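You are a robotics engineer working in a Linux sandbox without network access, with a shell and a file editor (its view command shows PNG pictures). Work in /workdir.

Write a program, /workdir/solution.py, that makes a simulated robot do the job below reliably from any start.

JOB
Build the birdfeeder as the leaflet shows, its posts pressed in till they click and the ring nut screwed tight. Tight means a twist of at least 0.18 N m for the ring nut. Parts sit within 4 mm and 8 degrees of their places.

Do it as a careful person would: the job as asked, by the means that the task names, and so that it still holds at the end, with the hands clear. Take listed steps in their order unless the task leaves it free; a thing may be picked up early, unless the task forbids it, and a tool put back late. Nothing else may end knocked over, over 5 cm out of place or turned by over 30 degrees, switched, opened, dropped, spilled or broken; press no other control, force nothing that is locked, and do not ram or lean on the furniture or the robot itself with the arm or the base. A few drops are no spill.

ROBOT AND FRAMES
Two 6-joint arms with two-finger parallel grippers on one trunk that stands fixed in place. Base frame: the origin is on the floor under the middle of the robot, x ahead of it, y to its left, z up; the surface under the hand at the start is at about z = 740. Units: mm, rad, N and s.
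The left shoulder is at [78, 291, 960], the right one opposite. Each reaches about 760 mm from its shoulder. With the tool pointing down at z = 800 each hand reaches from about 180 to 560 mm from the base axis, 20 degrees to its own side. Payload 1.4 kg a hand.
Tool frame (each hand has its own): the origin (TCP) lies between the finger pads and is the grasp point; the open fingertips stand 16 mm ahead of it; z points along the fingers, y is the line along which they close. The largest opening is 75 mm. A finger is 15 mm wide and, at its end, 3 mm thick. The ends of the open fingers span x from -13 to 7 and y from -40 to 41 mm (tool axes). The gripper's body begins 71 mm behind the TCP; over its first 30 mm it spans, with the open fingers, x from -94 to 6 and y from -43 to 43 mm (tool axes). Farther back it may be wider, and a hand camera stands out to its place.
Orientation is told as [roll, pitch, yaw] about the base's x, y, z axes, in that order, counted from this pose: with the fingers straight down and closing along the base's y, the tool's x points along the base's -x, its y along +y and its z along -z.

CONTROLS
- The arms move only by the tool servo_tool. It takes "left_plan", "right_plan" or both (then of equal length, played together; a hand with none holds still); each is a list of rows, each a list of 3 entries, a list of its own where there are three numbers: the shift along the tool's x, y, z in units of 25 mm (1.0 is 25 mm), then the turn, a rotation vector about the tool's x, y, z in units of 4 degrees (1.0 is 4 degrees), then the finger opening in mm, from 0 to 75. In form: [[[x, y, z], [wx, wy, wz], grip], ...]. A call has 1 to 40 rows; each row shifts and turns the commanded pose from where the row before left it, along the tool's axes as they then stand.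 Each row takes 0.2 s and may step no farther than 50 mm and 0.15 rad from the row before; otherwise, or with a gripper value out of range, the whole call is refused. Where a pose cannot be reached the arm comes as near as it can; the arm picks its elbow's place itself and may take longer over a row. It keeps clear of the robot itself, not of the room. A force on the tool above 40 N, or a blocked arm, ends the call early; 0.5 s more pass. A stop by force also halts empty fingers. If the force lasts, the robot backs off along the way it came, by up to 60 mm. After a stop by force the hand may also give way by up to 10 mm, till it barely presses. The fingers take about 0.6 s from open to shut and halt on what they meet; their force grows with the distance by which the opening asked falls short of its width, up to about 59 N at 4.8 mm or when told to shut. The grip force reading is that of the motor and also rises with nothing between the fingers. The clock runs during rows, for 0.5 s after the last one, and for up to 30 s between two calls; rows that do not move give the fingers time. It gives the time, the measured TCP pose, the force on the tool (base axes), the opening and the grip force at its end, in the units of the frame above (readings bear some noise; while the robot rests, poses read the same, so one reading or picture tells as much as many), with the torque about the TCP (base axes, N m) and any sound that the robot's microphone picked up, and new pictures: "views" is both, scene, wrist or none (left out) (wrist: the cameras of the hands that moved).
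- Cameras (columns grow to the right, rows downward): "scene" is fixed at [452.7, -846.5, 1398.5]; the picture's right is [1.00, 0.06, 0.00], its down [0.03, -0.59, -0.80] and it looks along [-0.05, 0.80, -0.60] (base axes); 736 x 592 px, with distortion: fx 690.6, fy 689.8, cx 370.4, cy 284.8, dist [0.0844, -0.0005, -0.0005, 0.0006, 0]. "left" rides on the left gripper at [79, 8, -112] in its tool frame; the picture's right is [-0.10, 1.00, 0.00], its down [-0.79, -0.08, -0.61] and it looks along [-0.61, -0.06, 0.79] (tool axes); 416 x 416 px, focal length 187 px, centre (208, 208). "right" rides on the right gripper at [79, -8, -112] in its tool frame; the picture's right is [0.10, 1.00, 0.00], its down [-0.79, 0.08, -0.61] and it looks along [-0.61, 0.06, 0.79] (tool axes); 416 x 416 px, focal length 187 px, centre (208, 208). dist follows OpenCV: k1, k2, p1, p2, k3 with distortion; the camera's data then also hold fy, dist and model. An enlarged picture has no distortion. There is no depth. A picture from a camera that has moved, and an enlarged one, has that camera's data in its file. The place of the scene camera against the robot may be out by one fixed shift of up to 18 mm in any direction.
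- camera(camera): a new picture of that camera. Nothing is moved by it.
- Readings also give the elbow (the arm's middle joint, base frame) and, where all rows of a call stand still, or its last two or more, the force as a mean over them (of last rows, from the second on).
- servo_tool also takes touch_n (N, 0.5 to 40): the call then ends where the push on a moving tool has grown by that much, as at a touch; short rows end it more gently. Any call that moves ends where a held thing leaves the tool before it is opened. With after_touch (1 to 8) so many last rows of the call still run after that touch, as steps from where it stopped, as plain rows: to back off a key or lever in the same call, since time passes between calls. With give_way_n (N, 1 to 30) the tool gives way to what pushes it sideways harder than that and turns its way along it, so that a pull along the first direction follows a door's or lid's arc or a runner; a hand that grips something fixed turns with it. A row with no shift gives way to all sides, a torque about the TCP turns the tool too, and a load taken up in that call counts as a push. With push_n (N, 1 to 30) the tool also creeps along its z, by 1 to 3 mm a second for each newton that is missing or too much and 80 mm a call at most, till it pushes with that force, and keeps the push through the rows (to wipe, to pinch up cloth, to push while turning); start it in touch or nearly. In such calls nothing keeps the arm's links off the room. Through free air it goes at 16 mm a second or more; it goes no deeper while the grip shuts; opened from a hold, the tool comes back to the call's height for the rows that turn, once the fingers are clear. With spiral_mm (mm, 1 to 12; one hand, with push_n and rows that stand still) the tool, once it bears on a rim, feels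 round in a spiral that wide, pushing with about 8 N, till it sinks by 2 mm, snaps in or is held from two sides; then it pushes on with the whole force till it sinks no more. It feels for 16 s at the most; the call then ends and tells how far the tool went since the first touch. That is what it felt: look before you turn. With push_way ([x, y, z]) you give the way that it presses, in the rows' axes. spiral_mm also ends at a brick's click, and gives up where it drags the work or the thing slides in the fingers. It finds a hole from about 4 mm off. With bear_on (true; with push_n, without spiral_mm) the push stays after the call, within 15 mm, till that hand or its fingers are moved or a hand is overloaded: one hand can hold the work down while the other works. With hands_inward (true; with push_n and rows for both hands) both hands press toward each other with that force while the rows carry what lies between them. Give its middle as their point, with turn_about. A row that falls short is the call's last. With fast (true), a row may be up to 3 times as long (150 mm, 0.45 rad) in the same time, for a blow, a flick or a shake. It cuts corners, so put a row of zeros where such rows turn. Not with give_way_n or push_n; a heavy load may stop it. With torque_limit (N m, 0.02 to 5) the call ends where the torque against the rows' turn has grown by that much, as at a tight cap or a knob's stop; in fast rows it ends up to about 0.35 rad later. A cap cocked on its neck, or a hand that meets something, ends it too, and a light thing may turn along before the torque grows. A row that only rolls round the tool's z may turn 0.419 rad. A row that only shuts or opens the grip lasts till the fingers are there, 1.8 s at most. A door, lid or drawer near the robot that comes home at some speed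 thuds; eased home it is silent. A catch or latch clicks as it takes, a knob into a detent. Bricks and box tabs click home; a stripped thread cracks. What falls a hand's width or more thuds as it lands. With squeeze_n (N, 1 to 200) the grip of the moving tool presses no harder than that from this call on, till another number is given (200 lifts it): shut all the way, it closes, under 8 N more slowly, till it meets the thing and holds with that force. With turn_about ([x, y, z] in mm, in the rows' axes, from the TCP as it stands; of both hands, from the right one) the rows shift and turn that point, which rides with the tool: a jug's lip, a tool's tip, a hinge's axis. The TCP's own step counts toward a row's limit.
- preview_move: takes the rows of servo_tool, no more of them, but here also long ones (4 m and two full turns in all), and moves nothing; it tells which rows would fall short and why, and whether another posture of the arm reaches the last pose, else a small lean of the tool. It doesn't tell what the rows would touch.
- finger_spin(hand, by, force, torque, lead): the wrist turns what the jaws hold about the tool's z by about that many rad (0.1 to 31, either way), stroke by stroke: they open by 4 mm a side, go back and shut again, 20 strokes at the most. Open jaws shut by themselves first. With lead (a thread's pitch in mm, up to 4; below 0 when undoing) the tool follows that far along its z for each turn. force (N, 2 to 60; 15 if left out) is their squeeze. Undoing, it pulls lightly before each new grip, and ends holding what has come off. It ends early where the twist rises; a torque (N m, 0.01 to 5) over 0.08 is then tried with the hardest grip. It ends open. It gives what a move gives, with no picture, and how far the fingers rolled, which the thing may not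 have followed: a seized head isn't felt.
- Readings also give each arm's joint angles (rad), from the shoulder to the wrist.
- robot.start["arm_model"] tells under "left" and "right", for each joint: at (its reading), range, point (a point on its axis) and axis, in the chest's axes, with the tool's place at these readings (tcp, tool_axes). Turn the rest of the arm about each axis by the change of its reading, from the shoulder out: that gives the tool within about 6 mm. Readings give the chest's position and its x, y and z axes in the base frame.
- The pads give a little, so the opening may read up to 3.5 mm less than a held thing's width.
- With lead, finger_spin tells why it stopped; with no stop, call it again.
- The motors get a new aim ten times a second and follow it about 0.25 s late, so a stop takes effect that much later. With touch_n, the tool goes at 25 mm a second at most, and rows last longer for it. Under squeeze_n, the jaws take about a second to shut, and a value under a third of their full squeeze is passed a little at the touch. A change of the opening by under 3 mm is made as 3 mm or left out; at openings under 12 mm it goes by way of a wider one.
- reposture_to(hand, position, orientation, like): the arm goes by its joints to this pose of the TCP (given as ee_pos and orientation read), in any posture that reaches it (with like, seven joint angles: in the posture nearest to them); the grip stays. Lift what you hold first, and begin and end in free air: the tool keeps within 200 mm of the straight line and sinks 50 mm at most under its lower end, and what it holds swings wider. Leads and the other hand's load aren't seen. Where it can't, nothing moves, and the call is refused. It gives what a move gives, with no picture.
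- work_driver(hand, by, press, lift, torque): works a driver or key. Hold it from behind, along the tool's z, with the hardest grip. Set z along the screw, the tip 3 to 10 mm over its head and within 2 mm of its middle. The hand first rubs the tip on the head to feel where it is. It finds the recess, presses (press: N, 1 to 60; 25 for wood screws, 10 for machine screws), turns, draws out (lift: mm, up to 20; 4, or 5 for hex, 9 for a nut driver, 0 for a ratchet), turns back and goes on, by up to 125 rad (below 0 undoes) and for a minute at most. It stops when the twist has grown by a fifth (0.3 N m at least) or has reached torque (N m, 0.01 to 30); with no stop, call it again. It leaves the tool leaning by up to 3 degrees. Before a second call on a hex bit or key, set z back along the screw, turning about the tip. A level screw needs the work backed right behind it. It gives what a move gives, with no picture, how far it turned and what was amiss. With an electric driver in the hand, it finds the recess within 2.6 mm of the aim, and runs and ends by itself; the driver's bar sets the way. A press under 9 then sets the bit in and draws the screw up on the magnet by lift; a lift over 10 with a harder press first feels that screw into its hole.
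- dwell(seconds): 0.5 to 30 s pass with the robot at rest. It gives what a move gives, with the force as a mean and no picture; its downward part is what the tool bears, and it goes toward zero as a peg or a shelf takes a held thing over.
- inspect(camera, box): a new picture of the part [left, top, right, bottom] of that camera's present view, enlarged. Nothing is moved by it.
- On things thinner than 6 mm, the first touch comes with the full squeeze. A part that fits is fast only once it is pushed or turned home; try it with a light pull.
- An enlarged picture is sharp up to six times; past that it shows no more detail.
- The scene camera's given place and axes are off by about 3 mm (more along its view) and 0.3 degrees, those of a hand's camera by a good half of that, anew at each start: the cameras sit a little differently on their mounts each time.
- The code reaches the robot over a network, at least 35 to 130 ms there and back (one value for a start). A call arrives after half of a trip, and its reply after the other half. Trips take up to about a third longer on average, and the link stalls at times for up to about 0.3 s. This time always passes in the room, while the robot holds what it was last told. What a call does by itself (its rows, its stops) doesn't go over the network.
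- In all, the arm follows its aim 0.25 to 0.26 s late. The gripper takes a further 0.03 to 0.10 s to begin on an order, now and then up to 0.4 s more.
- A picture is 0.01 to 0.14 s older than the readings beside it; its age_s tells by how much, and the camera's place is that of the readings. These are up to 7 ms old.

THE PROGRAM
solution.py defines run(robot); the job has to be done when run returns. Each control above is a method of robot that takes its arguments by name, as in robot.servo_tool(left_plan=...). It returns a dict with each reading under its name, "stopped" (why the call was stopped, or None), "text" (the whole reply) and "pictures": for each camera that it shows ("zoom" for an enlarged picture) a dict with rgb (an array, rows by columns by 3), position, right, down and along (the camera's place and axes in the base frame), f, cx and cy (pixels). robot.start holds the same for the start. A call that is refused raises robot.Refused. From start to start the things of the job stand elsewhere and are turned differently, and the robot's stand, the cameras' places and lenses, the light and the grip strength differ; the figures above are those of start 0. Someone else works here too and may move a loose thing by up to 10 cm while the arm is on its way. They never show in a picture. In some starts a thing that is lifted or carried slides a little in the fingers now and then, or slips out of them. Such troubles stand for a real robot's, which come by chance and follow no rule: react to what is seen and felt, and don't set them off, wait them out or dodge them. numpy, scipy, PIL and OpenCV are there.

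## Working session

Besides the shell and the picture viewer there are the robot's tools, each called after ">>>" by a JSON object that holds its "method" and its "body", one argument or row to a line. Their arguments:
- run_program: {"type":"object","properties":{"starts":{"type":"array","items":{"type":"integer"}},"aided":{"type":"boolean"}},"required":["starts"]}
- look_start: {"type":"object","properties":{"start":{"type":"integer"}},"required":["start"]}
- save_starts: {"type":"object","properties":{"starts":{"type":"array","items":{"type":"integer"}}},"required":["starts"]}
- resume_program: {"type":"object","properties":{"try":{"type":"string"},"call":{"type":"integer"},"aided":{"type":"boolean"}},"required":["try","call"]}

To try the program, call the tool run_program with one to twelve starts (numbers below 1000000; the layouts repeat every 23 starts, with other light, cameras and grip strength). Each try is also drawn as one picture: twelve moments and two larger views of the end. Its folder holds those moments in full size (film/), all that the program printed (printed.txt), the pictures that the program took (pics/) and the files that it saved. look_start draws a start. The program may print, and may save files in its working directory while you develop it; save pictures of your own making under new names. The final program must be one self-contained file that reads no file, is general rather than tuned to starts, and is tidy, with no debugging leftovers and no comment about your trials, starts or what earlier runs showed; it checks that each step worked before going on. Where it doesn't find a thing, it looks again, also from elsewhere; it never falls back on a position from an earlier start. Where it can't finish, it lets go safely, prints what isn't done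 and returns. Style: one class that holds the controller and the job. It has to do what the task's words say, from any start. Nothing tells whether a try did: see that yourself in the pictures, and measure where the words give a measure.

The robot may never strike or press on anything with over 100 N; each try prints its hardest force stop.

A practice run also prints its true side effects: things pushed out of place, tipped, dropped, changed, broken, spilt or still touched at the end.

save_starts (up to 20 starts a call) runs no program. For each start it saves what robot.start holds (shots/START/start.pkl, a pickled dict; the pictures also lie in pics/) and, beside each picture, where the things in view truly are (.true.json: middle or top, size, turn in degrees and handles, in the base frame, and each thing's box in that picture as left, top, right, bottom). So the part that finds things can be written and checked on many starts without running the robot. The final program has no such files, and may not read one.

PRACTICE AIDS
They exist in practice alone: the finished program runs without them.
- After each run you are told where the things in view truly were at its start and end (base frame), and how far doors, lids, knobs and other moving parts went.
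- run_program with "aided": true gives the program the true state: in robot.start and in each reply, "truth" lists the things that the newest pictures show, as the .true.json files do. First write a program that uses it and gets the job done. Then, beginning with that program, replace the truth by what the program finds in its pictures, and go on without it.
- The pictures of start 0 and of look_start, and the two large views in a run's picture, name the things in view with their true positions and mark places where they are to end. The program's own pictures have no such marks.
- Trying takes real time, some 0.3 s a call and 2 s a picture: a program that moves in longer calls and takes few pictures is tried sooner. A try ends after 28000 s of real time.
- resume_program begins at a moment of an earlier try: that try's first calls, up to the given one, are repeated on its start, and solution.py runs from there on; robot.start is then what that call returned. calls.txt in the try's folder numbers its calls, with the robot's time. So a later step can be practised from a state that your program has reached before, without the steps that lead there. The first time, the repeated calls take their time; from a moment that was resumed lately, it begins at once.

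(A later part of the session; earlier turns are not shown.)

```bash
cd /workdir && cat src/e_class.py
```

```text
# ---------------------------------------------------------------- the job

class Builder:
    """Moves the arms, keeps track of the parts and builds the feeder. A step that fails raises RuntimeError."""

    def __init__(self, robot):
        self.robot, self.reading = robot, robot.start
        self.random = np.random.default_rng(0)
        self.things, self.glimpses, self.flaws, self.arms = [], [], [], []
        self.task = self.datum = None
        self.clicks = self.failures = 0
        for name, side in (('left', 1), ('right', -1)):
            arm = Record(name=name, side=side, plain=arm_model(side), model=arm_model(side), opening=75.0,
                         load=None, parked=False, free_height=TABLE, table=None, sightings=[])
            arm.aim = arm.read = read_pose(robot.start, name)
            arm.mount = arm.first_mount = arm.told_mount = inv(arm.read) @ camera_pose(robot.start['pictures'][name])
            self.arms.append(arm)

    # ------------------------------------------------------------ where things are

    def note(self, reply):
        self.reading = reply
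        self.clicks += 'snap' in reply.get('heard', '')
        for arm in self.arms:
            arm.read = read_pose(reply, arm.name)

    def joints(self, arm):
        return joints_for(arm.plain, arm.read)

    def tool(self, arm):
        return links(arm.model, self.joints(arm))[3]

    def width(self, arm):
        return self.reading[arm.name + '_width']

    def balls(self, arm):
        return arm_balls(arm.model, self.joints(arm), hand_balls(arm.side, self.width(arm)))

    def other(self, arm):
        return self.arms[arm is self.arms[0]]

    def all_of(self, kind):
        return [thing for thing in self.things if thing.kind == kind and not thing.lost]

    @property
    def base(self):
        return self.things[0]

    def missing(self):
        return [kind for kind, count in COUNTS.items() if len(self.all_of(kind)) < count]

    def add(self, kind, where, holder=None):
        """Notes a thing that was found, which may be one that had been lost."""
        lost = [thing for thing in self.things if thing.kind == kind and thing.lost]
        if lost:
            lost[0].holder = None
            return self.move(lost[0], where)
        thing = Record(kind=kind, pose=where, holder=holder, grip=None, lost=False)
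        self.things.insert(0 if kind == 'base' else len(self.things), thing)
        for part, places in RACK_PLACES.items() if kind == 'rack' else ():
            for place in places:
                self.add(part, where @ place, thing)

    def move(self, thing, where):
        """Notes that a thing, with all that it holds, stands at where."""
        for part in self.things:
            if part.holder is thing:
                part.pose = where @ inv(thing.pose) @ part.pose
        thing.pose, thing.lost = where, False

    def standing(self, *without):
        """The things that stand about, as (shape, pose)."""
        return [(SHAPES[thing.kind], thing.pose) for thing in self.things
                if thing.grip is None and not thing.lost and not (thing.holder or thing).lost
                and not any(thing is other for other in without)]

    def screens(self, *without):
        """What may hide things from a camera."""
        return self.standing(*without) + [(CHEST, np.eye(4))]

    def whole(self, thing):
        """A thing's shape together with the parts that stand firmly in it, and all of these things."""
        parts = [part for part in self.things if part.holder is thing]
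        kinds = [part.kind for part in parts]
        if 'roof' in kinds:
            return CAPPED_CROWN if 'washer' in kinds else CROWN, [thing] + [part for part in parts if part.kind != 'nut']
        parts = [part for part in parts if part.kind == 'post' or thing.kind == 'rack']
        return joined(SHAPES[thing.kind], *((SHAPES[part.kind], inv(thing.pose) @ part.pose) for part in parts)), [thing] + parts

    def expected(self, kind):
        """The shape that a missing thing of this kind should show."""
        lost = [thing for thing in self.things if thing.kind == kind and thing.lost]
        return self.whole(lost[0])[0] if lost else FULL_RACK if kind == 'rack' else SHAPES[kind]

    def obstacles(self, arm=None, *without):
        """What the arms must keep clear of; for one arm, the other arm too."""
        shapes = [shape for kind, shape in UNSEEN.items() if not self.all_of(kind)]
        lost = [(SHAPES[thing.kind], thing.pose) for thing in self.things if thing.lost or (thing.holder or thing).lost]
        if arm:
            coarse = np.array([(-20, 0, -10, 40), (-44, 0, -70, 65), (-44, 0, -150, 40), (60, 0, -121, 45)], float)
            balls = arm_balls(self.other(arm).model, self.joints(self.other(arm)), coarse)
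            shapes.append(shape_of(*(lathe(x, y, z - r, z + r, r, r) for x, y, z, r in balls)))
        return self.screens(*without) + lost + [(shape, np.eye(4)) for shape in shapes]

    # ------------------------------------------------------------ moving

    def play(self, arm, aims, pace=48.0, **options):
        """Sends the hand through commanded poses, by at most pace mm a row. Returns whether it was stopped short."""
        poses, arm.parked = [arm.aim], False
        for aim in aims:
            start, step = poses[-1], gap(poses[-1], aim)
            count = int(max(norm(step[:3]) / pace, norm(step[3:]) / 0.14)) + 1
            poses += [nudged(start, step * k / count, start[:3, 3]) for k in range(1, count + 1)]
        for first in range(0, len(poses) - 1, 40):
            part = np.array(poses[first:first + 41])
            rows = [[list(step[:3, 3] / 25), list(turn_of(step) / radians(4)), float(arm.opening)]
                    for step in inv(part[:-1]) @ part[1:]]
            try:
                self.note(self.robot.servo_tool(**{arm.name + '_plan': rows}, **options))
            except self.robot.Refused as refusal:
                raise RuntimeError(str(refusal)) from None
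            arm.aim = part[-1]
            if self.reading['stopped'] or 'out of reach' in self.reading['text']:
                arm.aim = arm.read
                return True
        return False

    def glide(self, arm, aim, pace=20.0, **options):
        """Moves the commanded pose straight to aim."""
        return self.play(arm, [aim], pace, **options)

    def aim_for(self, arm, tool):
        return links(arm.plain, joints_for(arm.model, tool))[3]

    def reach(self, arm, tool, pace=20.0, **options):
        """Moves the hand straight to a true pose."""
        return self.glide(arm, self.aim_for(arm, tool), pace, **options)

    def creep(self, arm, step, rows=3):
        """Moves the commanded joints slowly by a step."""
        start = joints_for(arm.plain, arm.aim)
        return self.play(arm, links(arm.plain, np.linspace(start, start + step, rows + 1)[1:])[3])

    def lack(self, arm, tool):
        return joints_for(arm.model, tool) - self.joints(arm)

    def step(self, arm, tool, rise=0.0, gain=1.0):
        """Moves briskly to a true pose, making up for the arm's lag. The joints stick least if the
        hand is on its way down already, or else rises first."""
        aim = links(arm.plain, joints_for(arm.plain, arm.aim) + gain * self.lack(arm, tool))[3]
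        change = gap(arm.aim, shift(z=rise) @ aim)
        if norm(change[:3]) > 35 or norm(change[3:]) > 0.1:
            self.glide(arm, shift(z=max(rise, 8)) @ aim, 12)
        if self.play(arm, [shift(z=height) @ aim for height in ((rise, rise, rise / 2, 0) if rise else (0,))]):
            raise RuntimeError('the %s hand met something' % arm.name)

    def travel(self, arm, tool):
        """Takes the hand and its load to a true pose, round whatever is in the way."""
        balls = hand_balls(arm.side, max(self.width(arm), arm.opening))
        if arm.load:
            balls = np.vstack([balls, placed_balls(inv(arm.load.grip), balls_of(SHAPES[arm.load.kind]))])
        corners = route(arm.model, self.joints(arm), joints_for(arm.model, tool), balls,
                        self.obstacles(arm), self.random)
        if corners is None:
            raise RuntimeError('there is no free way for the %s hand' % arm.name)
        aims = links(arm.plain, np.vstack([np.linspace(a, b, 200) for a, b in zip(corners, corners[1:])]))[3]
        steps = inv(aims[:-1]) @ aims[1:]
        effort = np.maximum(norm(steps[:, :3, 3], axis=1) / 36, norm(turn_of(steps), axis=1) / 0.125)
        effort = np.r_[0, np.cumsum(effort)]
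        to_corner = np.abs(effort[:, None] - np.r_[effort[::200], effort[-1]]).min(1)
        rows = np.r_[0, np.cumsum(np.diff(effort) / np.minimum(0.25 + 0.75 * to_corner[1:], 1))]
        picks = np.searchsorted(rows, np.linspace(0, rows[-1], int(rows[-1]) + 2)[1:]).clip(0, len(aims) - 1)
        slack, arm.free_height = gap(arm.aim, aims[0]), TABLE
        if norm(slack[:3]) > 8 or norm(slack[3:]) > 0.02:
            self.glide(arm, aims[0])
        if self.play(arm, aims[np.r_[picks, -1]]):
            raise RuntimeError('the %s arm was stopped on its way' % arm.name)
        arm.free_height = tool[2, 3]

    def set_fingers(self, arm, opening, squeeze=200):
        arm.opening = opening
        self.play(arm, [arm.aim], squeeze_n=squeeze)

    def park(self, arm):
        if not arm.parked:
            self.travel(arm, shift(250, 440 * arm.side, 1030) @ pointing(0.4 * arm.side, 0.25))
            arm.parked = True

    # ------------------------------------------------------------ looking

    def look(self, arm, points=None):
        """A picture from the hand's camera, enlarged round the points if any are given."""
        if points is None:
            picture = self.robot.camera(camera=arm.name)['pictures'][arm.name]
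        else:
            spots = pixels(self.lens(arm), points).clip(0, PICTURE)
            half = np.clip(np.ptp(spots, axis=0).max() / 2 + 4, PICTURE / 12, PICTURE / 2)
            middle = ((spots.min(0) + spots.max(0)) / 2).clip(half, PICTURE - half)
            box = np.r_[middle - half, middle + half].clip(0, PICTURE)
            picture = self.robot.inspect(camera=arm.name, box=[float(side) for side in box])['pictures']['zoom']
        arm.read = camera_pose(picture) @ inv(arm.told_mount)
        return view_of(picture, self.tool(arm) @ arm.mount, np.vstack([
            placed_balls(self.tool(arm), hand_balls(arm.side, self.width(arm))), self.balls(self.other(arm))]))

    def lens(self, arm):
        whole = self.robot.start['pictures'][arm.name]
        return Record(camera=self.tool(arm) @ arm.mount, f=whole['f'], centre=(whole['cx'], whole['cy']))

    def look_at(self, arm, kind, poses, margin):
        """An enlarged picture of a thing that has one of these poses, give or take the margin."""
        corners = np.vstack(hulls(FULL_RACK if kind == 'rack' else SHAPES[kind]))
        if kind == 'base':
            corners = corners[corners[:, 2] <= RIM]
        corners = carry(np.array(poses), corners).reshape(-1, 3)
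        return self.look(arm, np.vstack([corners + (margin * i, margin * j, 0) for i, j in CORNERS]))

    def gazes(self, arm, point, distances, tilts=range(-10, 40, 15), asides=(0,)):
        """Free poses from which the hand's camera has the point above the fingertips, the nearest first."""
        azimuth = np.arctan2(point[1] - 300 * arm.side, point[0] - 60)
        heading, tilt, far, aside = np.array(list(product(radians(range(-80, 81, 20)), radians(tilts),
                                                          distances, asides))).T
        seen = arm.mount[:3, 3] + far[:, None] * unit(np.outer(aside, (0, 1, 0)) + (-0.24, 0, 0.97))
        tools = shift(*point) @ pointing(azimuth + heading, tilt) @ shift(*-seen.T)
        eyes = (tools @ arm.mount)[:, :3, 3]
        screens = [(shape, where) for shape, where in self.screens() if shape.high[2] > 100 > len(shape.blocks) * 20]
        good = merit(arm.model, tools, 75, self.obstacles(arm) + [(LEAFLET, np.eye(4))], 25) > 20
        good &= tools[:, 2, 3] > TABLE + 100
        for shape, where in screens:
            good &= ~hidden(shape, carry(inv(where), point), carry(inv(where), eyes), 6)
        tools = tools[good]
        return tools[np.argsort(norm((joints_for(arm.model, tools) - self.joints(arm)) * LEVERS, axis=1))]

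    def patches(self, view, table, kind):
        """Guesses at things of this kind in the view, apart from the things that are known."""
        masks, free = colours(view, table)
        known = np.zeros(free.shape, np.uint8)
        for shape, where in self.standing():
            for corners in hulls(shape) if shape is not SHAPES['rack'] or kind in ('nut', 'washer') else ():
                spots = pixels(view, carry(where, corners)).clip(-2000, 2000)
                cv2.fillConvexPoly(known, cv2.convexHull(np.int32(spots)), 1)
        known = cv2.dilate(known, np.ones((int(view.f / 45) | 1,) * 2, np.uint8)) > 0
        solids = hulls(self.expected(kind))[{'rack': slice(1, None), 'perch': slice(3)}.get(kind, slice(None))]
        return guesses(view, masks[kind] & ~known, free & ~known, solids, attitudes(kind)) if solids else []

    def identify(self, arm, kind, guesses):
        """Looks closely at the guesses for a patch. Returns the fit if such a thing truly is there."""
        view = self.look_at(arm, kind, [guess.pose for guess in guesses], 12)
        patches = self.patches(view, arm.table, kind)
        if not patches:
            return None
        starts = [option.pose for option in patches[0]]
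        if kind == 'base':
            starts = starts[0] @ yaws(360, 90)
        shape, views = self.expected(kind), [shadowless(view) if kind == 'nut' else view]
        depth, tilt = {'nut': (3, 10), 'base': (10, 3), 'rack': (10, 3)}.get(kind, (4, 1.5))
        spread = (12, 12, depth, tilt, tilt, 8)
        found = max((fit(views, shape, start, spread, self.screens(), 14, reaches=FAR) for start in starts),
                    key=lambda result: result.count * result.quality ** 2)
        if kind in UNSEEN and found.quality < 0.8 and patches[0][0].score > 0.5:
            found = max((locate(views, shape, start, spread, self.screens(), shape.middle, 25) for start in starts),
                        key=lambda result: result.count * result.quality ** 2)
        found.score = patches[0][0].score
        middle, eye = carry(found.pose, SHAPES[kind].middle), view.camera[:3, 3]
        likely = found.score > 0.6 and found.quality > 0.45 if kind == 'nut' else found.score > 0.3 and found.quality > 0.62
        apart = clearance(np.r_[middle, 0][None, None], self.standing())[0] > 1
        if not (likely and apart and within_reach(middle) and found.count > len(shape.edges) / 4):
            return None
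        again = any(kind == other and norm(middle - spot) < 12 and norm(eye - place) > 60
                    for other, spot, place in self.glimpses)
        self.glimpses.append((kind, middle, eye))
        return found if again or kind in UNSEEN or found.score * found.quality > 0.5 else None

    def scan(self, arm, kinds):
        """Adds the things of these kinds that the hand's camera can make out from where it is."""
        view = self.look(arm)
        arm.table = table_tint(view)
        for kind in kinds:
            for options in self.patches(view, arm.table, kind)[:COUNTS[kind] + 1]:
                middle = carry(options[0].pose, SHAPES[kind].middle)
                near = norm((middle - view.camera[:3, 3])[:2]) < 1.7 * (view.camera[2, 3] - TABLE)
                if kind in self.missing() and options[0].score > 0.25 and within_reach(middle) and near:
                    found = self.identify(arm, kind, options)
                    if found:
                        self.add(kind, found.pose)
        return view

    def search(self, kinds, near=(400, 0)):
        """Looks over the table, beginning near a place, till no thing of these kinds is missing."""
        spots = [np.array([x, y, TABLE]) for x in (240, 400, 560, 700) for y in range(-525, 526, 150)]
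        for variety in (1, 30):
            unseen = list(spots)
            while unseen and set(kinds) & set(self.missing()):
                unseen.sort(key=lambda spot: norm(spot[:2] - near))
                spot = unseen.pop(0)
                arm = self.arms[int(spot[1] < 0)]
                self.park(self.other(arm))
                tools = self.gazes(arm, spot, (270, 320, 380, 450))[:variety]
                if len(tools):
                    arm.opening = 75.0
                    self.travel(arm, self.random.choice(tools))
                    view = self.scan(arm, [kind for kind in self.missing() if kind in kinds])
                    unseen = [spot for spot in unseen if norm(spot - view.camera[:3, 3]) > 400 or not in_sight(
                        view, spot + [(70 * i, 70 * j, 40) for i, j in CORNERS], self.standing()).all()]
        return not set(kinds) & set(self.missing())

    # ------------------------------------------------------------ calibrating

    def calibrate_mount(self, arm):
        """Finds the camera's true place on the hand from its view of the fingers."""
        tool = self.tool(arm)
        view = self.look(arm, carry(tool, [(7, -48, 16), (7, 48, 16), (7, 0, -30)]))
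        view.camera, view.balls = arm.mount, view.balls[:0]
        found = fit([view], fingers_shape(self.width(arm)), np.eye(4), (3, 3, 3, 0.15, 0.15, 0.15),
                    search=14, anchor=np.zeros(3), reaches=FAR)
        if found.quality > 0.75:
            arm.mount = arm.first_mount = inv(found.pose) @ arm.mount
        return found.quality > 0.75

    def calibrate(self, arm, landmark, count):
        """Finds how the arm truly stands against its readings, from views of a thing on the table."""
        self.park(self.other(arm))
        shape = SHAPES[landmark.kind]
        sightings, tried = [], [self.joints(arm)]
        while len(sightings) < count and len(tried) < 3 * count:
            middle = carry(landmark.pose, (*shape.middle[:2], 20))
            tools = self.gazes(arm, middle, (250, 300, 360), range(-10, 60, 15))
            if not len(tools):
                break
            joints = joints_for(arm.model, tools)
            novelty = norm((joints[:, None] - tried) * (1, 1, 1, 1, 1, 0.5), axis=2).min(1)
            choice = (novelty - np.linspace(0, 0.3, len(tools))).argmax() if len(tried) > 1 else 0
            self.travel(arm, tools[choice])
            tried.append(joints[choice])
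            view = self.look_at(arm, landmark.kind, [landmark.pose], 15)
            found = fit([view], shape, landmark.pose, (20, 20, 20, 4, 4, 4), self.standing(landmark), 40, reaches=FAR)
            if found.quality < 0.5:
                self.refind(landmark, arm)
            if found.quality < 0.7 or found.count < len(shape.edges) / 3:
                continue
            spread = 0.5 if landmark is self.base else 1.2
            sightings.append((self.joints(arm), inv(view.camera) @ found.pose, len(arm.sightings), spread))
            model, mount, misses = calibration(arm.side, arm.first_mount, arm.sightings + sightings, self.datum)
            if misses[len(arm.sightings):].max() > 4.5 * spread:
                sightings = []
                self.move(landmark, level(found.pose))
            else:
                arm.model, arm.mount = model, mount
                self.move(landmark, level(self.tool(arm) @ mount @ sightings[-1][1]))
        arm.sightings += sightings
        return len(sightings) == count

    def refind(self, thing, arm):
        """Looks for a thing that isn't where it was."""
        thing.lost = True
        self.scan(arm, [thing.kind])
        if not self.search([thing.kind], thing.pose[:2, 3]):
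            raise RuntimeError('the %s cannot be found' % thing.kind)

    def survey(self):
        for arm in self.arms:
            self.park(arm)
            for heading in (0.8, -0.3, 1.2):
                if self.calibrate_mount(arm):
                    break
                self.travel(arm, shift(250, 440 * arm.side, 1030) @ pointing(heading * arm.side, 0.1))
        if not self.search(['base', 'rack']):
            raise RuntimeError('the base and the rack cannot be found')
        for arm in self.arms[::-1]:
            if not self.calibrate(arm, self.base, 7):
                raise RuntimeError('the base cannot be seen well')
            if arm.side < 0:
                self.datum = self.base.pose
                self.calibrate(arm, self.all_of('rack')[0], 3)
        self.search(['frame', 'roof'], (450, 400))
        for thing in sorted(self.all_of('frame') + self.all_of('roof'), key=lambda thing: thing.kind)[:1]:
            self.calibrate(self.arms[int(thing.pose[1, 3] < 0)], thing, 3)
        self.search(COUNTS, (300, 500))
```

```bash
cd /workdir && cat src/f_job.py src/g_nut.py
```

```text
    # ------------------------------------------------------------ measuring parts

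    def measure(self, arm, thing):
        """Finds anew, from close by, where a standing thing is. If it is gone from there, looks for it."""
        body, middle = thing.holder or thing, SHAPES[thing.kind].middle
        shape, parts = self.whole(body)
        view = self.look_at(arm, body.kind, [body.pose], 10)
        view = shadowless(view) if thing.kind == 'nut' else view
        tilt = {'nut': 10, 'rack': 1}.get(body.kind, 2)
        found = locate([view], shape, rested(body.kind, body.pose), (8, 8, 3, tilt, tilt, 6),
                       self.screens(*parts), carry(inv(body.pose) @ thing.pose, middle), 12)
        if thing.kind == 'nut':
            found = fit([view], shape, rested('nut', found.pose), (3, 3, 0.3, 0.3, 0.3, 3), self.screens(thing), 6)
        if found.quality > 0.55 and found.count > 25:
            self.move(body, found.pose)
            if body is not thing:
                body, found = thing, locate([view], SHAPES[thing.kind], thing.pose, (0.5, 0.5, 0.5, 2, 2, 1),
                                            self.screens(thing), np.zeros(3), 1)
        if found.quality < 0.5 and found.seen > 40:
            self.refind(body, arm)
            raise RuntimeError('the %s was not where it had been' % body.kind)

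    def fit_feeder(self, view, spread, anchor, slide):
        """Fits the base, with the posts that are fast in it, to a view; slide is how many mm to search."""
        shape, parts = self.whole(self.base)
        loads = [(SHAPES[arm.load.kind], self.load_pose(arm)) for arm in self.arms if arm.load]
        return locate([view], shape, self.base.pose, spread, self.screens(*parts) + loads, anchor, slide)

    def base_seen(self, arm, point):
        """Where this arm's camera has the base, with most care for a point in the base's frame."""
        points = np.array([(125 * i, 125 * j, 10) for i, j in CORNERS] + [point + (0, 0, 20)])
        found = self.fit_feeder(self.look(arm, carry(self.base.pose, points)), (10, 10, 4, 1.3, 1.3, 3), point, 18)
        if found.quality < 0.6 or found.count < 50:
            raise RuntimeError('the base was not where it had been')
        return found.pose

    def load_pose(self, arm):
        return self.tool(arm) @ inv(arm.load.grip)

    def close_up(self, arm, plan):
        """A picture of the load and of the guide below it."""
        points = np.vstack([carry(self.load_pose(plan.arm), np.vstack(hulls(SHAPES[plan.thing.kind]))),
                            carry(self.base.pose, plan.mouth - (0, 0, 20))])
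        if plan.thing.kind == 'roof':
            points = np.vstack([points, carry(self.base.pose, [(90 * i, 90 * j, 0) for i, j in CORNERS])])
        return self.look(arm, np.vstack([points + 12 * np.array(corner) for corner in product(SIGNS, repeat=3)]))

    def fit_grip(self, arm, views):
        """Finds how the load lies in the fingers. Returns whether it could."""
        thing, back = arm.load, inv(self.tool(arm))
        views = [Record(**{**vars(view), 'camera': back @ view.camera, 'balls': placed_balls(back, view.balls)})
                 for view in views]
        screens = [(other, back @ where) for other, where in self.standing()]
        shape, spread, anchor = SHAPES[thing.kind], (2.5, 1.5, 2.5, 1.5, 4, 1.5), thing.grip[:3, 3]
        found = locate(views, shape, inv(thing.grip), spread, screens, anchor, 5, 0.7, (0, 2))
        for axis, swing in product((1, 0), radians([10, -10, 20, -20, 30, -30, 42, -42])):
            if found.quality < 0.65:
                other = locate(views, shape, about(axis, swing) @ inv(thing.grip), spread, screens, anchor, 10, 0, (0, 2))
                found = other if other.count * other.quality > 1.15 * found.count * found.quality else found
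        if found.quality > 0.5 and found.count > 30:
            thing.grip = inv(found.pose)
        return found.quality > 0.5 and found.count > 30

    def measure_load(self, plan):
        """Finds how the load stands to its place, from both hands' cameras. Returns whether it could."""
        arm, spread = plan.arm, (2, 2, 1.5, 0.15, 0.15, 0.5)
        own = self.close_up(arm, plan)
        if plan.thing.kind != 'roof':
            found = self.fit_feeder(own, spread, plan.mouth, 4)
            if found.quality > 0.5:
                self.move(self.base, found.pose)
            if plan.eye is None:
                return found.quality > 0.5
        side = self.close_up(self.other(arm), plan)
        side.camera = self.base.pose @ plan.eye
        found = self.fit_feeder(side, spread, plan.mouth, 4)
        if found.quality < 0.6:
            found = self.fit_feeder(side, (5, 5, 3, 1, 1, 1), plan.mouth, 12)
        if found.quality > 0.5:
            plan.eye = inv(found.pose) @ side.camera
        side.camera = self.base.pose @ plan.eye
        if plan.thing.kind != 'roof':
            return self.fit_grip(arm, [own, side])
        held = self.fit_grip(arm, [own])
        found = locate([side], SHAPES['roof'], self.load_pose(arm), (6, 6, 4, 1, 1, 1), (), np.zeros(3), 12)
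        if held and found.quality > 0.6:
            self.move(self.base, self.load_pose(arm) @ inv(found.pose) @ self.base.pose)
        return held and found.quality > 0.6

    def lookouts(self, plan, height):
        """Poses of the other hand from which it sees the load from the side at this height, the best first."""
        arm, eye, kind = plan.arm, self.other(plan.arm), KINDS[plan.thing.kind]
        shape, where = SHAPES[plan.thing.kind], self.base.pose @ shift(z=height) @ plan.place
        tools = np.array([self.goal(plan, height) for height in (height, plan.release, kind.clear + 25)])
        if merit(arm.model, tools[:1], plan.width, self.obstacles())[0] == -np.inf:
            return []
        balls = arm_balls(arm.model, joints_for(arm.model, tools), hand_balls(arm.side, plan.width))
        own = unit(where[:3, 3] - (tools[0] @ arm.mount)[:3, 3])
        gazes = self.gazes(eye, where[:3, 3], (260, 310, 370, 440), range(-10, 80, 12), (-0.6, 0, 0.6))
        values, lens, others = np.zeros(len(gazes)), self.lens(eye), np.vstack(balls)
        for k, tool in enumerate(gazes):
            mine = arm_balls(eye.model, joints_for(eye.model, tool), hand_balls(eye.side, 75))
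            room = (cdist(mine[:, :3], others[:, :3]) - mine[:, 3:] - others[:, 3]).min()
            view = Record(**{**vars(lens), 'camera': tool @ eye.mount}, balls=balls[0], rgb=np.zeros((PICTURE, PICTURE)))
            ray = where[:3, 3] - view.camera[:3, 3]
            angle = norm(np.cross(unit(ray), own))
            if room > 25 and unit(ray)[2] < -0.3 and angle > 0.4:
                seen = len(samples(view, shape, where, self.standing())[0])
                values[k] = min(room / 25 - 1, 1) * (seen > 20) * seen * angle * np.sqrt(np.hypot(*ray[:2])) / norm(ray)
        return gazes[np.argsort(-values)[:np.count_nonzero(values)]]

    def watch(self, plan, gazes):
        """Brings the other hand to the first of the poses from which it can make out the base."""
        eye = self.other(plan.arm)
        for tool in self.random.permutation(gazes[:20])[:3] if self.failures else gazes[:12:4]:
            try:
                self.travel(eye, tool)
                plan.eye = inv(self.base_seen(eye, plan.mouth)) @ self.lens(eye).camera
                return
            except RuntimeError:
                continue
        raise RuntimeError('the %s cannot be watched' % plan.thing.kind)

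    # ------------------------------------------------------------ taking and placing

    def plan(self, things, places, kind=None, bonus=0, without=()):
        """The best way to take one of the things and to bring it to one of the places in the base's frame."""
        best = Record(value=-np.inf, thing=None)
        for thing, arm in product(things, self.arms):
            obstacles, ways = self.obstacles(None, thing, *without), ways_to_take(thing.kind, thing.pose)
            taking = pick_merits(arm.model, ways, thing.kind, thing.pose, obstacles)
            good = np.flatnonzero(taking > -np.inf)
            if len(good):
                placing, release = place_merits(arm.model, ways.grips[good], ways.widths[good],
                                                self.base.pose @ places, obstacles, kind)
                value = taking[good, None] + placing + bonus + 0.7 * self.failures * self.random.normal(size=(len(good), 1))
                i, j = np.unravel_index(value.argmax(), value.shape)
                if value[i, j] > best.value:
                    best = Record(value=value[i, j], thing=thing, arm=arm, pick=ways.picks[good[i]], place=places[j],
                                  grip=ways.grips[good[i]], width=ways.widths[good[i]], release=release[i, j],
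                                  relay=kind is None)
        return best

    def free_spots(self, thing):
        """Places on the table, in the base's frame, where the thing could lie as it lies now."""
        shape = SHAPES[thing.kind]
        radius = norm(shape.high - shape.low) / 2 + 25
        spots = np.array([(x, y, TABLE + 10) for x in range(260, 561, 50) for y in range(-520, 521, 65)])
        room = np.min([distance(other, carry(inv(where), spots)) for other, where in self.standing(thing)], 0)
        spots = spots[room > radius]
        spots = spots[np.argsort(norm(np.abs(spots[:, :2]) - (380, 250), axis=1))[:16]]
        rest = shift(*-carry(thing.pose, shape.middle)[:2]) @ thing.pose
        return (inv(self.base.pose) @ shift(*spots[:, :2].T)[:, None] @ yaws(360, 30) @ rest).reshape(-1, 4, 4)

    def plan_relay(self, thing, places):
        """The best way to lay the thing elsewhere, so that it can be brought to one of the places from there."""
        obstacles = self.obstacles(None, thing)
        spots, ways = self.free_spots(thing), ways_to_take(thing.kind, thing.pose)
        onward = np.full(len(spots), -np.inf)
        for arm in self.arms:
            placing = place_merits(arm.model, ways.grips, ways.widths, self.base.pose @ places, obstacles,
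                                   thing.kind)[0].max(1) - ways.costs
            good = np.argsort(-placing)[:min(np.isfinite(placing).sum(), 40)]
            taking = place_merits(arm.model, ways.picks[good], ways.widths[good] + 5, self.base.pose @ spots, obstacles)[0]
            onward = np.maximum(onward, (taking + placing[good, None]).max(0, initial=-np.inf))
        good = np.argsort(-onward)[:min(np.isfinite(onward).sum(), 40)]
        return self.plan([thing] if len(good) else [], spots[good], bonus=onward[good])

    def approach(self, plan):
        """Brings the open fingers round the thing. Returns the pose that they were meant to reach."""
        arm, thing = plan.arm, plan.thing
        self.park(self.other(arm))
        arm.opening = opening_for(plan.width)
        above = headroom(thing.kind, thing.pose, thing.pose @ plan.pick)
        self.travel(arm, shift(z=max(above + 15, HOVER)) @ thing.pose @ plan.pick)
        for attempt in range(5):
            self.measure(arm, thing)
            tool = thing.pose @ plan.pick
            if attempt and norm((tool - self.tool(arm))[:2, 3]) < 1.5 + 0.5 * attempt:
                break
            if not attempt:
                self.reach(arm, shift(z=above + 9) @ tool, 12)
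            self.step(arm, shift(z=above) @ tool, 12 if attempt else 0, 0.9)
        tips = carry(tool, [(7, 0, 16), (-6, 0, 16)])[:, 2].min()
        if above > 16:
            self.step(arm, shift(z=8) @ tool)
        self.step(arm, shift(z=TABLE - 1 - tips) @ tool if thing.kind in ('washer', 'nut') and tips < TABLE + 4 else tool)
        return tool

    def take(self, plan):
        arm, thing = plan.arm, plan.thing
        tool = self.approach(plan)
        self.set_fingers(arm, 0, 12 if thing.kind == 'cup' else 200)
        self.play(arm, [arm.aim] * 2)
        if not self.holding(plan):
            thing.lost = thing.holder is None
            raise RuntimeError('the %s was not gripped well' % thing.kind)
        held = self.tool(arm)
        thing.grip = plan.grip @ shift(*(inv(tool) @ held)[:3, 3] * (1, 0, 1))
        arm.load, thing.holder = thing, None
        if self.glide(arm, shift(z=18) @ arm.aim, 6) or self.reach(arm, shift(z=HOVER) @ held) or not self.holding(plan):
            raise RuntimeError('the %s did not come up with the hand' % thing.kind)

    def holding(self, plan):
        least = 4 if plan.thing.kind == 'nut' else max(plan.width - 4.5, 1)
        return least < self.width(plan.arm) < plan.width + 3

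    def goal(self, plan, height):
        """The tool's pose with the load so high above its place."""
        return self.base.pose @ shift(z=height) @ plan.place @ plan.thing.grip

    def offset(self, plan):
        """Where the load's foot is, from its place, in the base's axes."""
        return (inv(self.base.pose) @ self.load_pose(plan.arm) - plan.place)[:3, 3]

    def line_up(self, plan):
        arm, kind = plan.arm, KINDS[plan.thing.kind]
        plan.mouth = carry(plan.place, (0, 0, SHAPES[plan.thing.kind].low[2] + kind.mouth))
        for height in (kind.mouth + 5, kind.clear + 50, kind.clear + 110):
            gazes = self.lookouts(plan, height)
            if len(gazes):
                break
        self.travel(arm, self.goal(plan, max(height, kind.clear + 20)))
        if plan.thing.kind != 'roof':
            self.move(self.base, self.base_seen(arm, plan.mouth))
        self.watch(plan, gazes)
        if not self.measure_load(plan):
            raise RuntimeError('the %s cannot be seen in the hand' % plan.thing.kind)
        if height > kind.clear + 20:
            plan.eye = None
        arm.free_height = self.goal(plan, kind.clear + 20)[2, 3]
        self.step(arm, self.goal(plan, kind.mouth + 9))
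        self.measure_load(plan)

    def enter(self, plan):
        """Brings the load into the mouth of its guide."""
        arm, mouth, inside = plan.arm, KINDS[plan.thing.kind].mouth, KINDS[plan.thing.kind].inside
        self.step(arm, self.goal(plan, mouth + 2.5))
        for attempt in range(24):
            self.measure_load(plan)
            if norm(self.offset(plan)[:2]) < 0.8 + 0.1 * attempt:
                self.glide(arm, shift(z=inside - 2.5 - self.offset(plan)[2]) @ arm.aim, 5, touch_n=8)
                if self.offset(plan)[2] < inside:
                    return
                self.reach(arm, self.goal(plan, mouth + 12))
                self.reach(arm, self.goal(plan, mouth + 3), 5)
            else:
                self.step(arm, self.goal(plan, mouth + 2.5), 12, 0.8)
        raise RuntimeError('the %s does not go in' % plan.thing.kind)

    def lower(self, plan):
        """Slides the load down its guide, to where it is let go."""
        for _ in range(4):
            self.reach(plan.arm, self.goal(plan, plan.release - 3), 6, touch_n=12)
            if not self.holding(plan):
                break
            if self.offset(plan)[2] < plan.release + (5 if plan.thing.kind == 'post' else 2):
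                return
        raise RuntimeError('the %s does not slide home' % plan.thing.kind)

    def press(self, plan, clicks):
        """Presses the load down till there has been a further click, and keeps the soft wrist from swerving."""
        arm, start = plan.arm, plan.arm.aim
        for _ in range(9):
            step = winding(arm.model, self.joints(arm), self.load_pose(arm)[:3, 3], (0, 0, -4))
            step += self.lack(arm, self.goal(plan, self.offset(plan)[2])) * (0, 0, 0, 0.7, 0.7, 0.7)
            if self.clicks > clicks or self.creep(arm, step):
                break
        self.glide(arm, start, 5)
        return self.clicks > clicks

    def let_go(self, plan, holder):
        arm, thing = plan.arm, plan.thing
        away = self.goal(plan, KINDS[thing.kind].clear + 20 if holder else HOVER)
        self.set_fingers(arm, plan.width + 7)
        self.play(arm, [arm.aim] * 2)
        arm.load, thing.grip, thing.holder, thing.pose = None, None, holder, self.base.pose @ plan.place
        self.reach(arm, away, 12)

    def set_down(self, plan):
        """Lays the load on the table."""
        self.travel(plan.arm, self.goal(plan, HOVER))
        self.reach(plan.arm, self.goal(plan, 14), 12)
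        self.step(plan.arm, self.goal(plan, 6))
        self.step(plan.arm, self.goal(plan, 0))
        self.let_go(plan, None)

    # ------------------------------------------------------------ screwing the nut

    def nut_height(self, arm, nut):
        """Finds anew where the feeder's top is, and how high the nut stands above the washer."""
        seat = np.array([0, 0, WASHER_TOP])
        view = self.look(arm, carry(self.base.pose, [seat + (30 * i, 30 * j, z) for i, j in CORNERS for z in (-40, 25)]))
        found = self.fit_feeder(view, (4, 4, 2, 0.7, 0.7, 3), seat, 8)
        if found.quality < 0.4:
            raise RuntimeError('the roof cannot be made out')
        self.move(self.base, found.pose)
        found = max((locate([view], BARREL, self.base.pose @ shift(z=WASHER_TOP + height), (0.7, 0.7, 2, 1, 1, 0.1),
                            [], np.zeros(3), 1) for height in (0, 3, 6)), key=lambda result: result.count * result.quality)
        if found.quality < 0.5:
            raise RuntimeError('the nut is not on the rod')
        nut.pose = found.pose
        return (inv(self.base.pose) @ nut.pose)[2, 3] - WASHER_TOP

    def follow(self, arm, joints, **options):
        return self.play(arm, links(arm.plain, np.array(joints))[3], **options)

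    def twist(self, arm):
        return self.reading[arm.name + '_torque'][2]

    def rehearse(self, arm, joints):
        """Makes a stroke with open fingers. Returns, along it, the joints' lag and the twist that friction feigns."""
        lags, twists = [np.zeros(6)], []
        for aim in joints:
            self.follow(arm, [aim + lags[-1]])
            lags.append(aim + lags[-1] - self.joints(arm))
            twists.append(self.twist(arm))
        return np.array(lags[1:]), np.array(twists)

    def tighten(self, arm, aims, twists):
        """Turns on step by step with the hardest grip. Returns whether the twist was reached."""
        self.set_fingers(arm, 0)
        felt = [0]
        for aim, friction in zip(aims, twists):
            self.follow(arm, [aim])
            felt.append(self.twist(arm) - friction)
            if min(felt[-2:]) > TWIST:
                return True
        return False

    def screw(self, nut):
        """Screws the nut down and tight, stroke by stroke."""
        foot = carry(self.base.pose, (0, 0, WASHER_TOP))
        (_, tools), arm = max(((widest_stroke(arm.model, foot, self.obstacles(None, nut)), arm) for arm in self.arms),
                              key=lambda option: option[0][0])
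        self.park(self.other(arm))
        arm.opening = STROKE_OPENING
        self.travel(arm, shift(*foot + (0, 0, 40)) @ tools[0])
        self.move(self.base, self.base_seen(arm, np.array([0, 0, WASHER_TOP])))
        self.reach(arm, shift(*nut.pose[:3, 3] + (0, 0, 3)) @ tools[0], 12)
        self.nut_height(arm, nut)
        joints = joints_for(arm.model, shift(*nut.pose[:3, 3]) @ tools)
        lags, twists = self.rehearse(arm, joints)
        newton = np.array([winding(arm.model, aim, nut.pose[:3, 3], (0, 0, -1)) for aim in joints])
        tight = snug = False
        for _ in range(45):
            self.set_fingers(arm, STROKE_OPENING)
            self.follow(arm, joints[norm((joints - self.joints(arm)) * LEVERS, axis=1).argmin()::-1])
            height = self.nut_height(arm, nut)
            if tight:
                break
            joints = joints_for(arm.model, shift(*nut.pose[:3, 3]) @ tools)
            self.follow(arm, (joints + lags)[:2])
            self.set_fingers(arm, 0, 15)
            if (snug and height < 1.5) or height < 0.2:
                tight = self.tighten(arm, (joints + lags + 7 * newton)[2:], twists[2:])
                self.glide(arm, arm.read, 5)
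            else:
                snug = self.follow(arm, (joints + lags + 2 * newton)[2:], torque_limit=0.25)
        self.reach(arm, shift(z=45) @ self.tool(arm), 12)
        if not tight or height > 1.2:
            raise RuntimeError('the nut is not screwed down tight')
```

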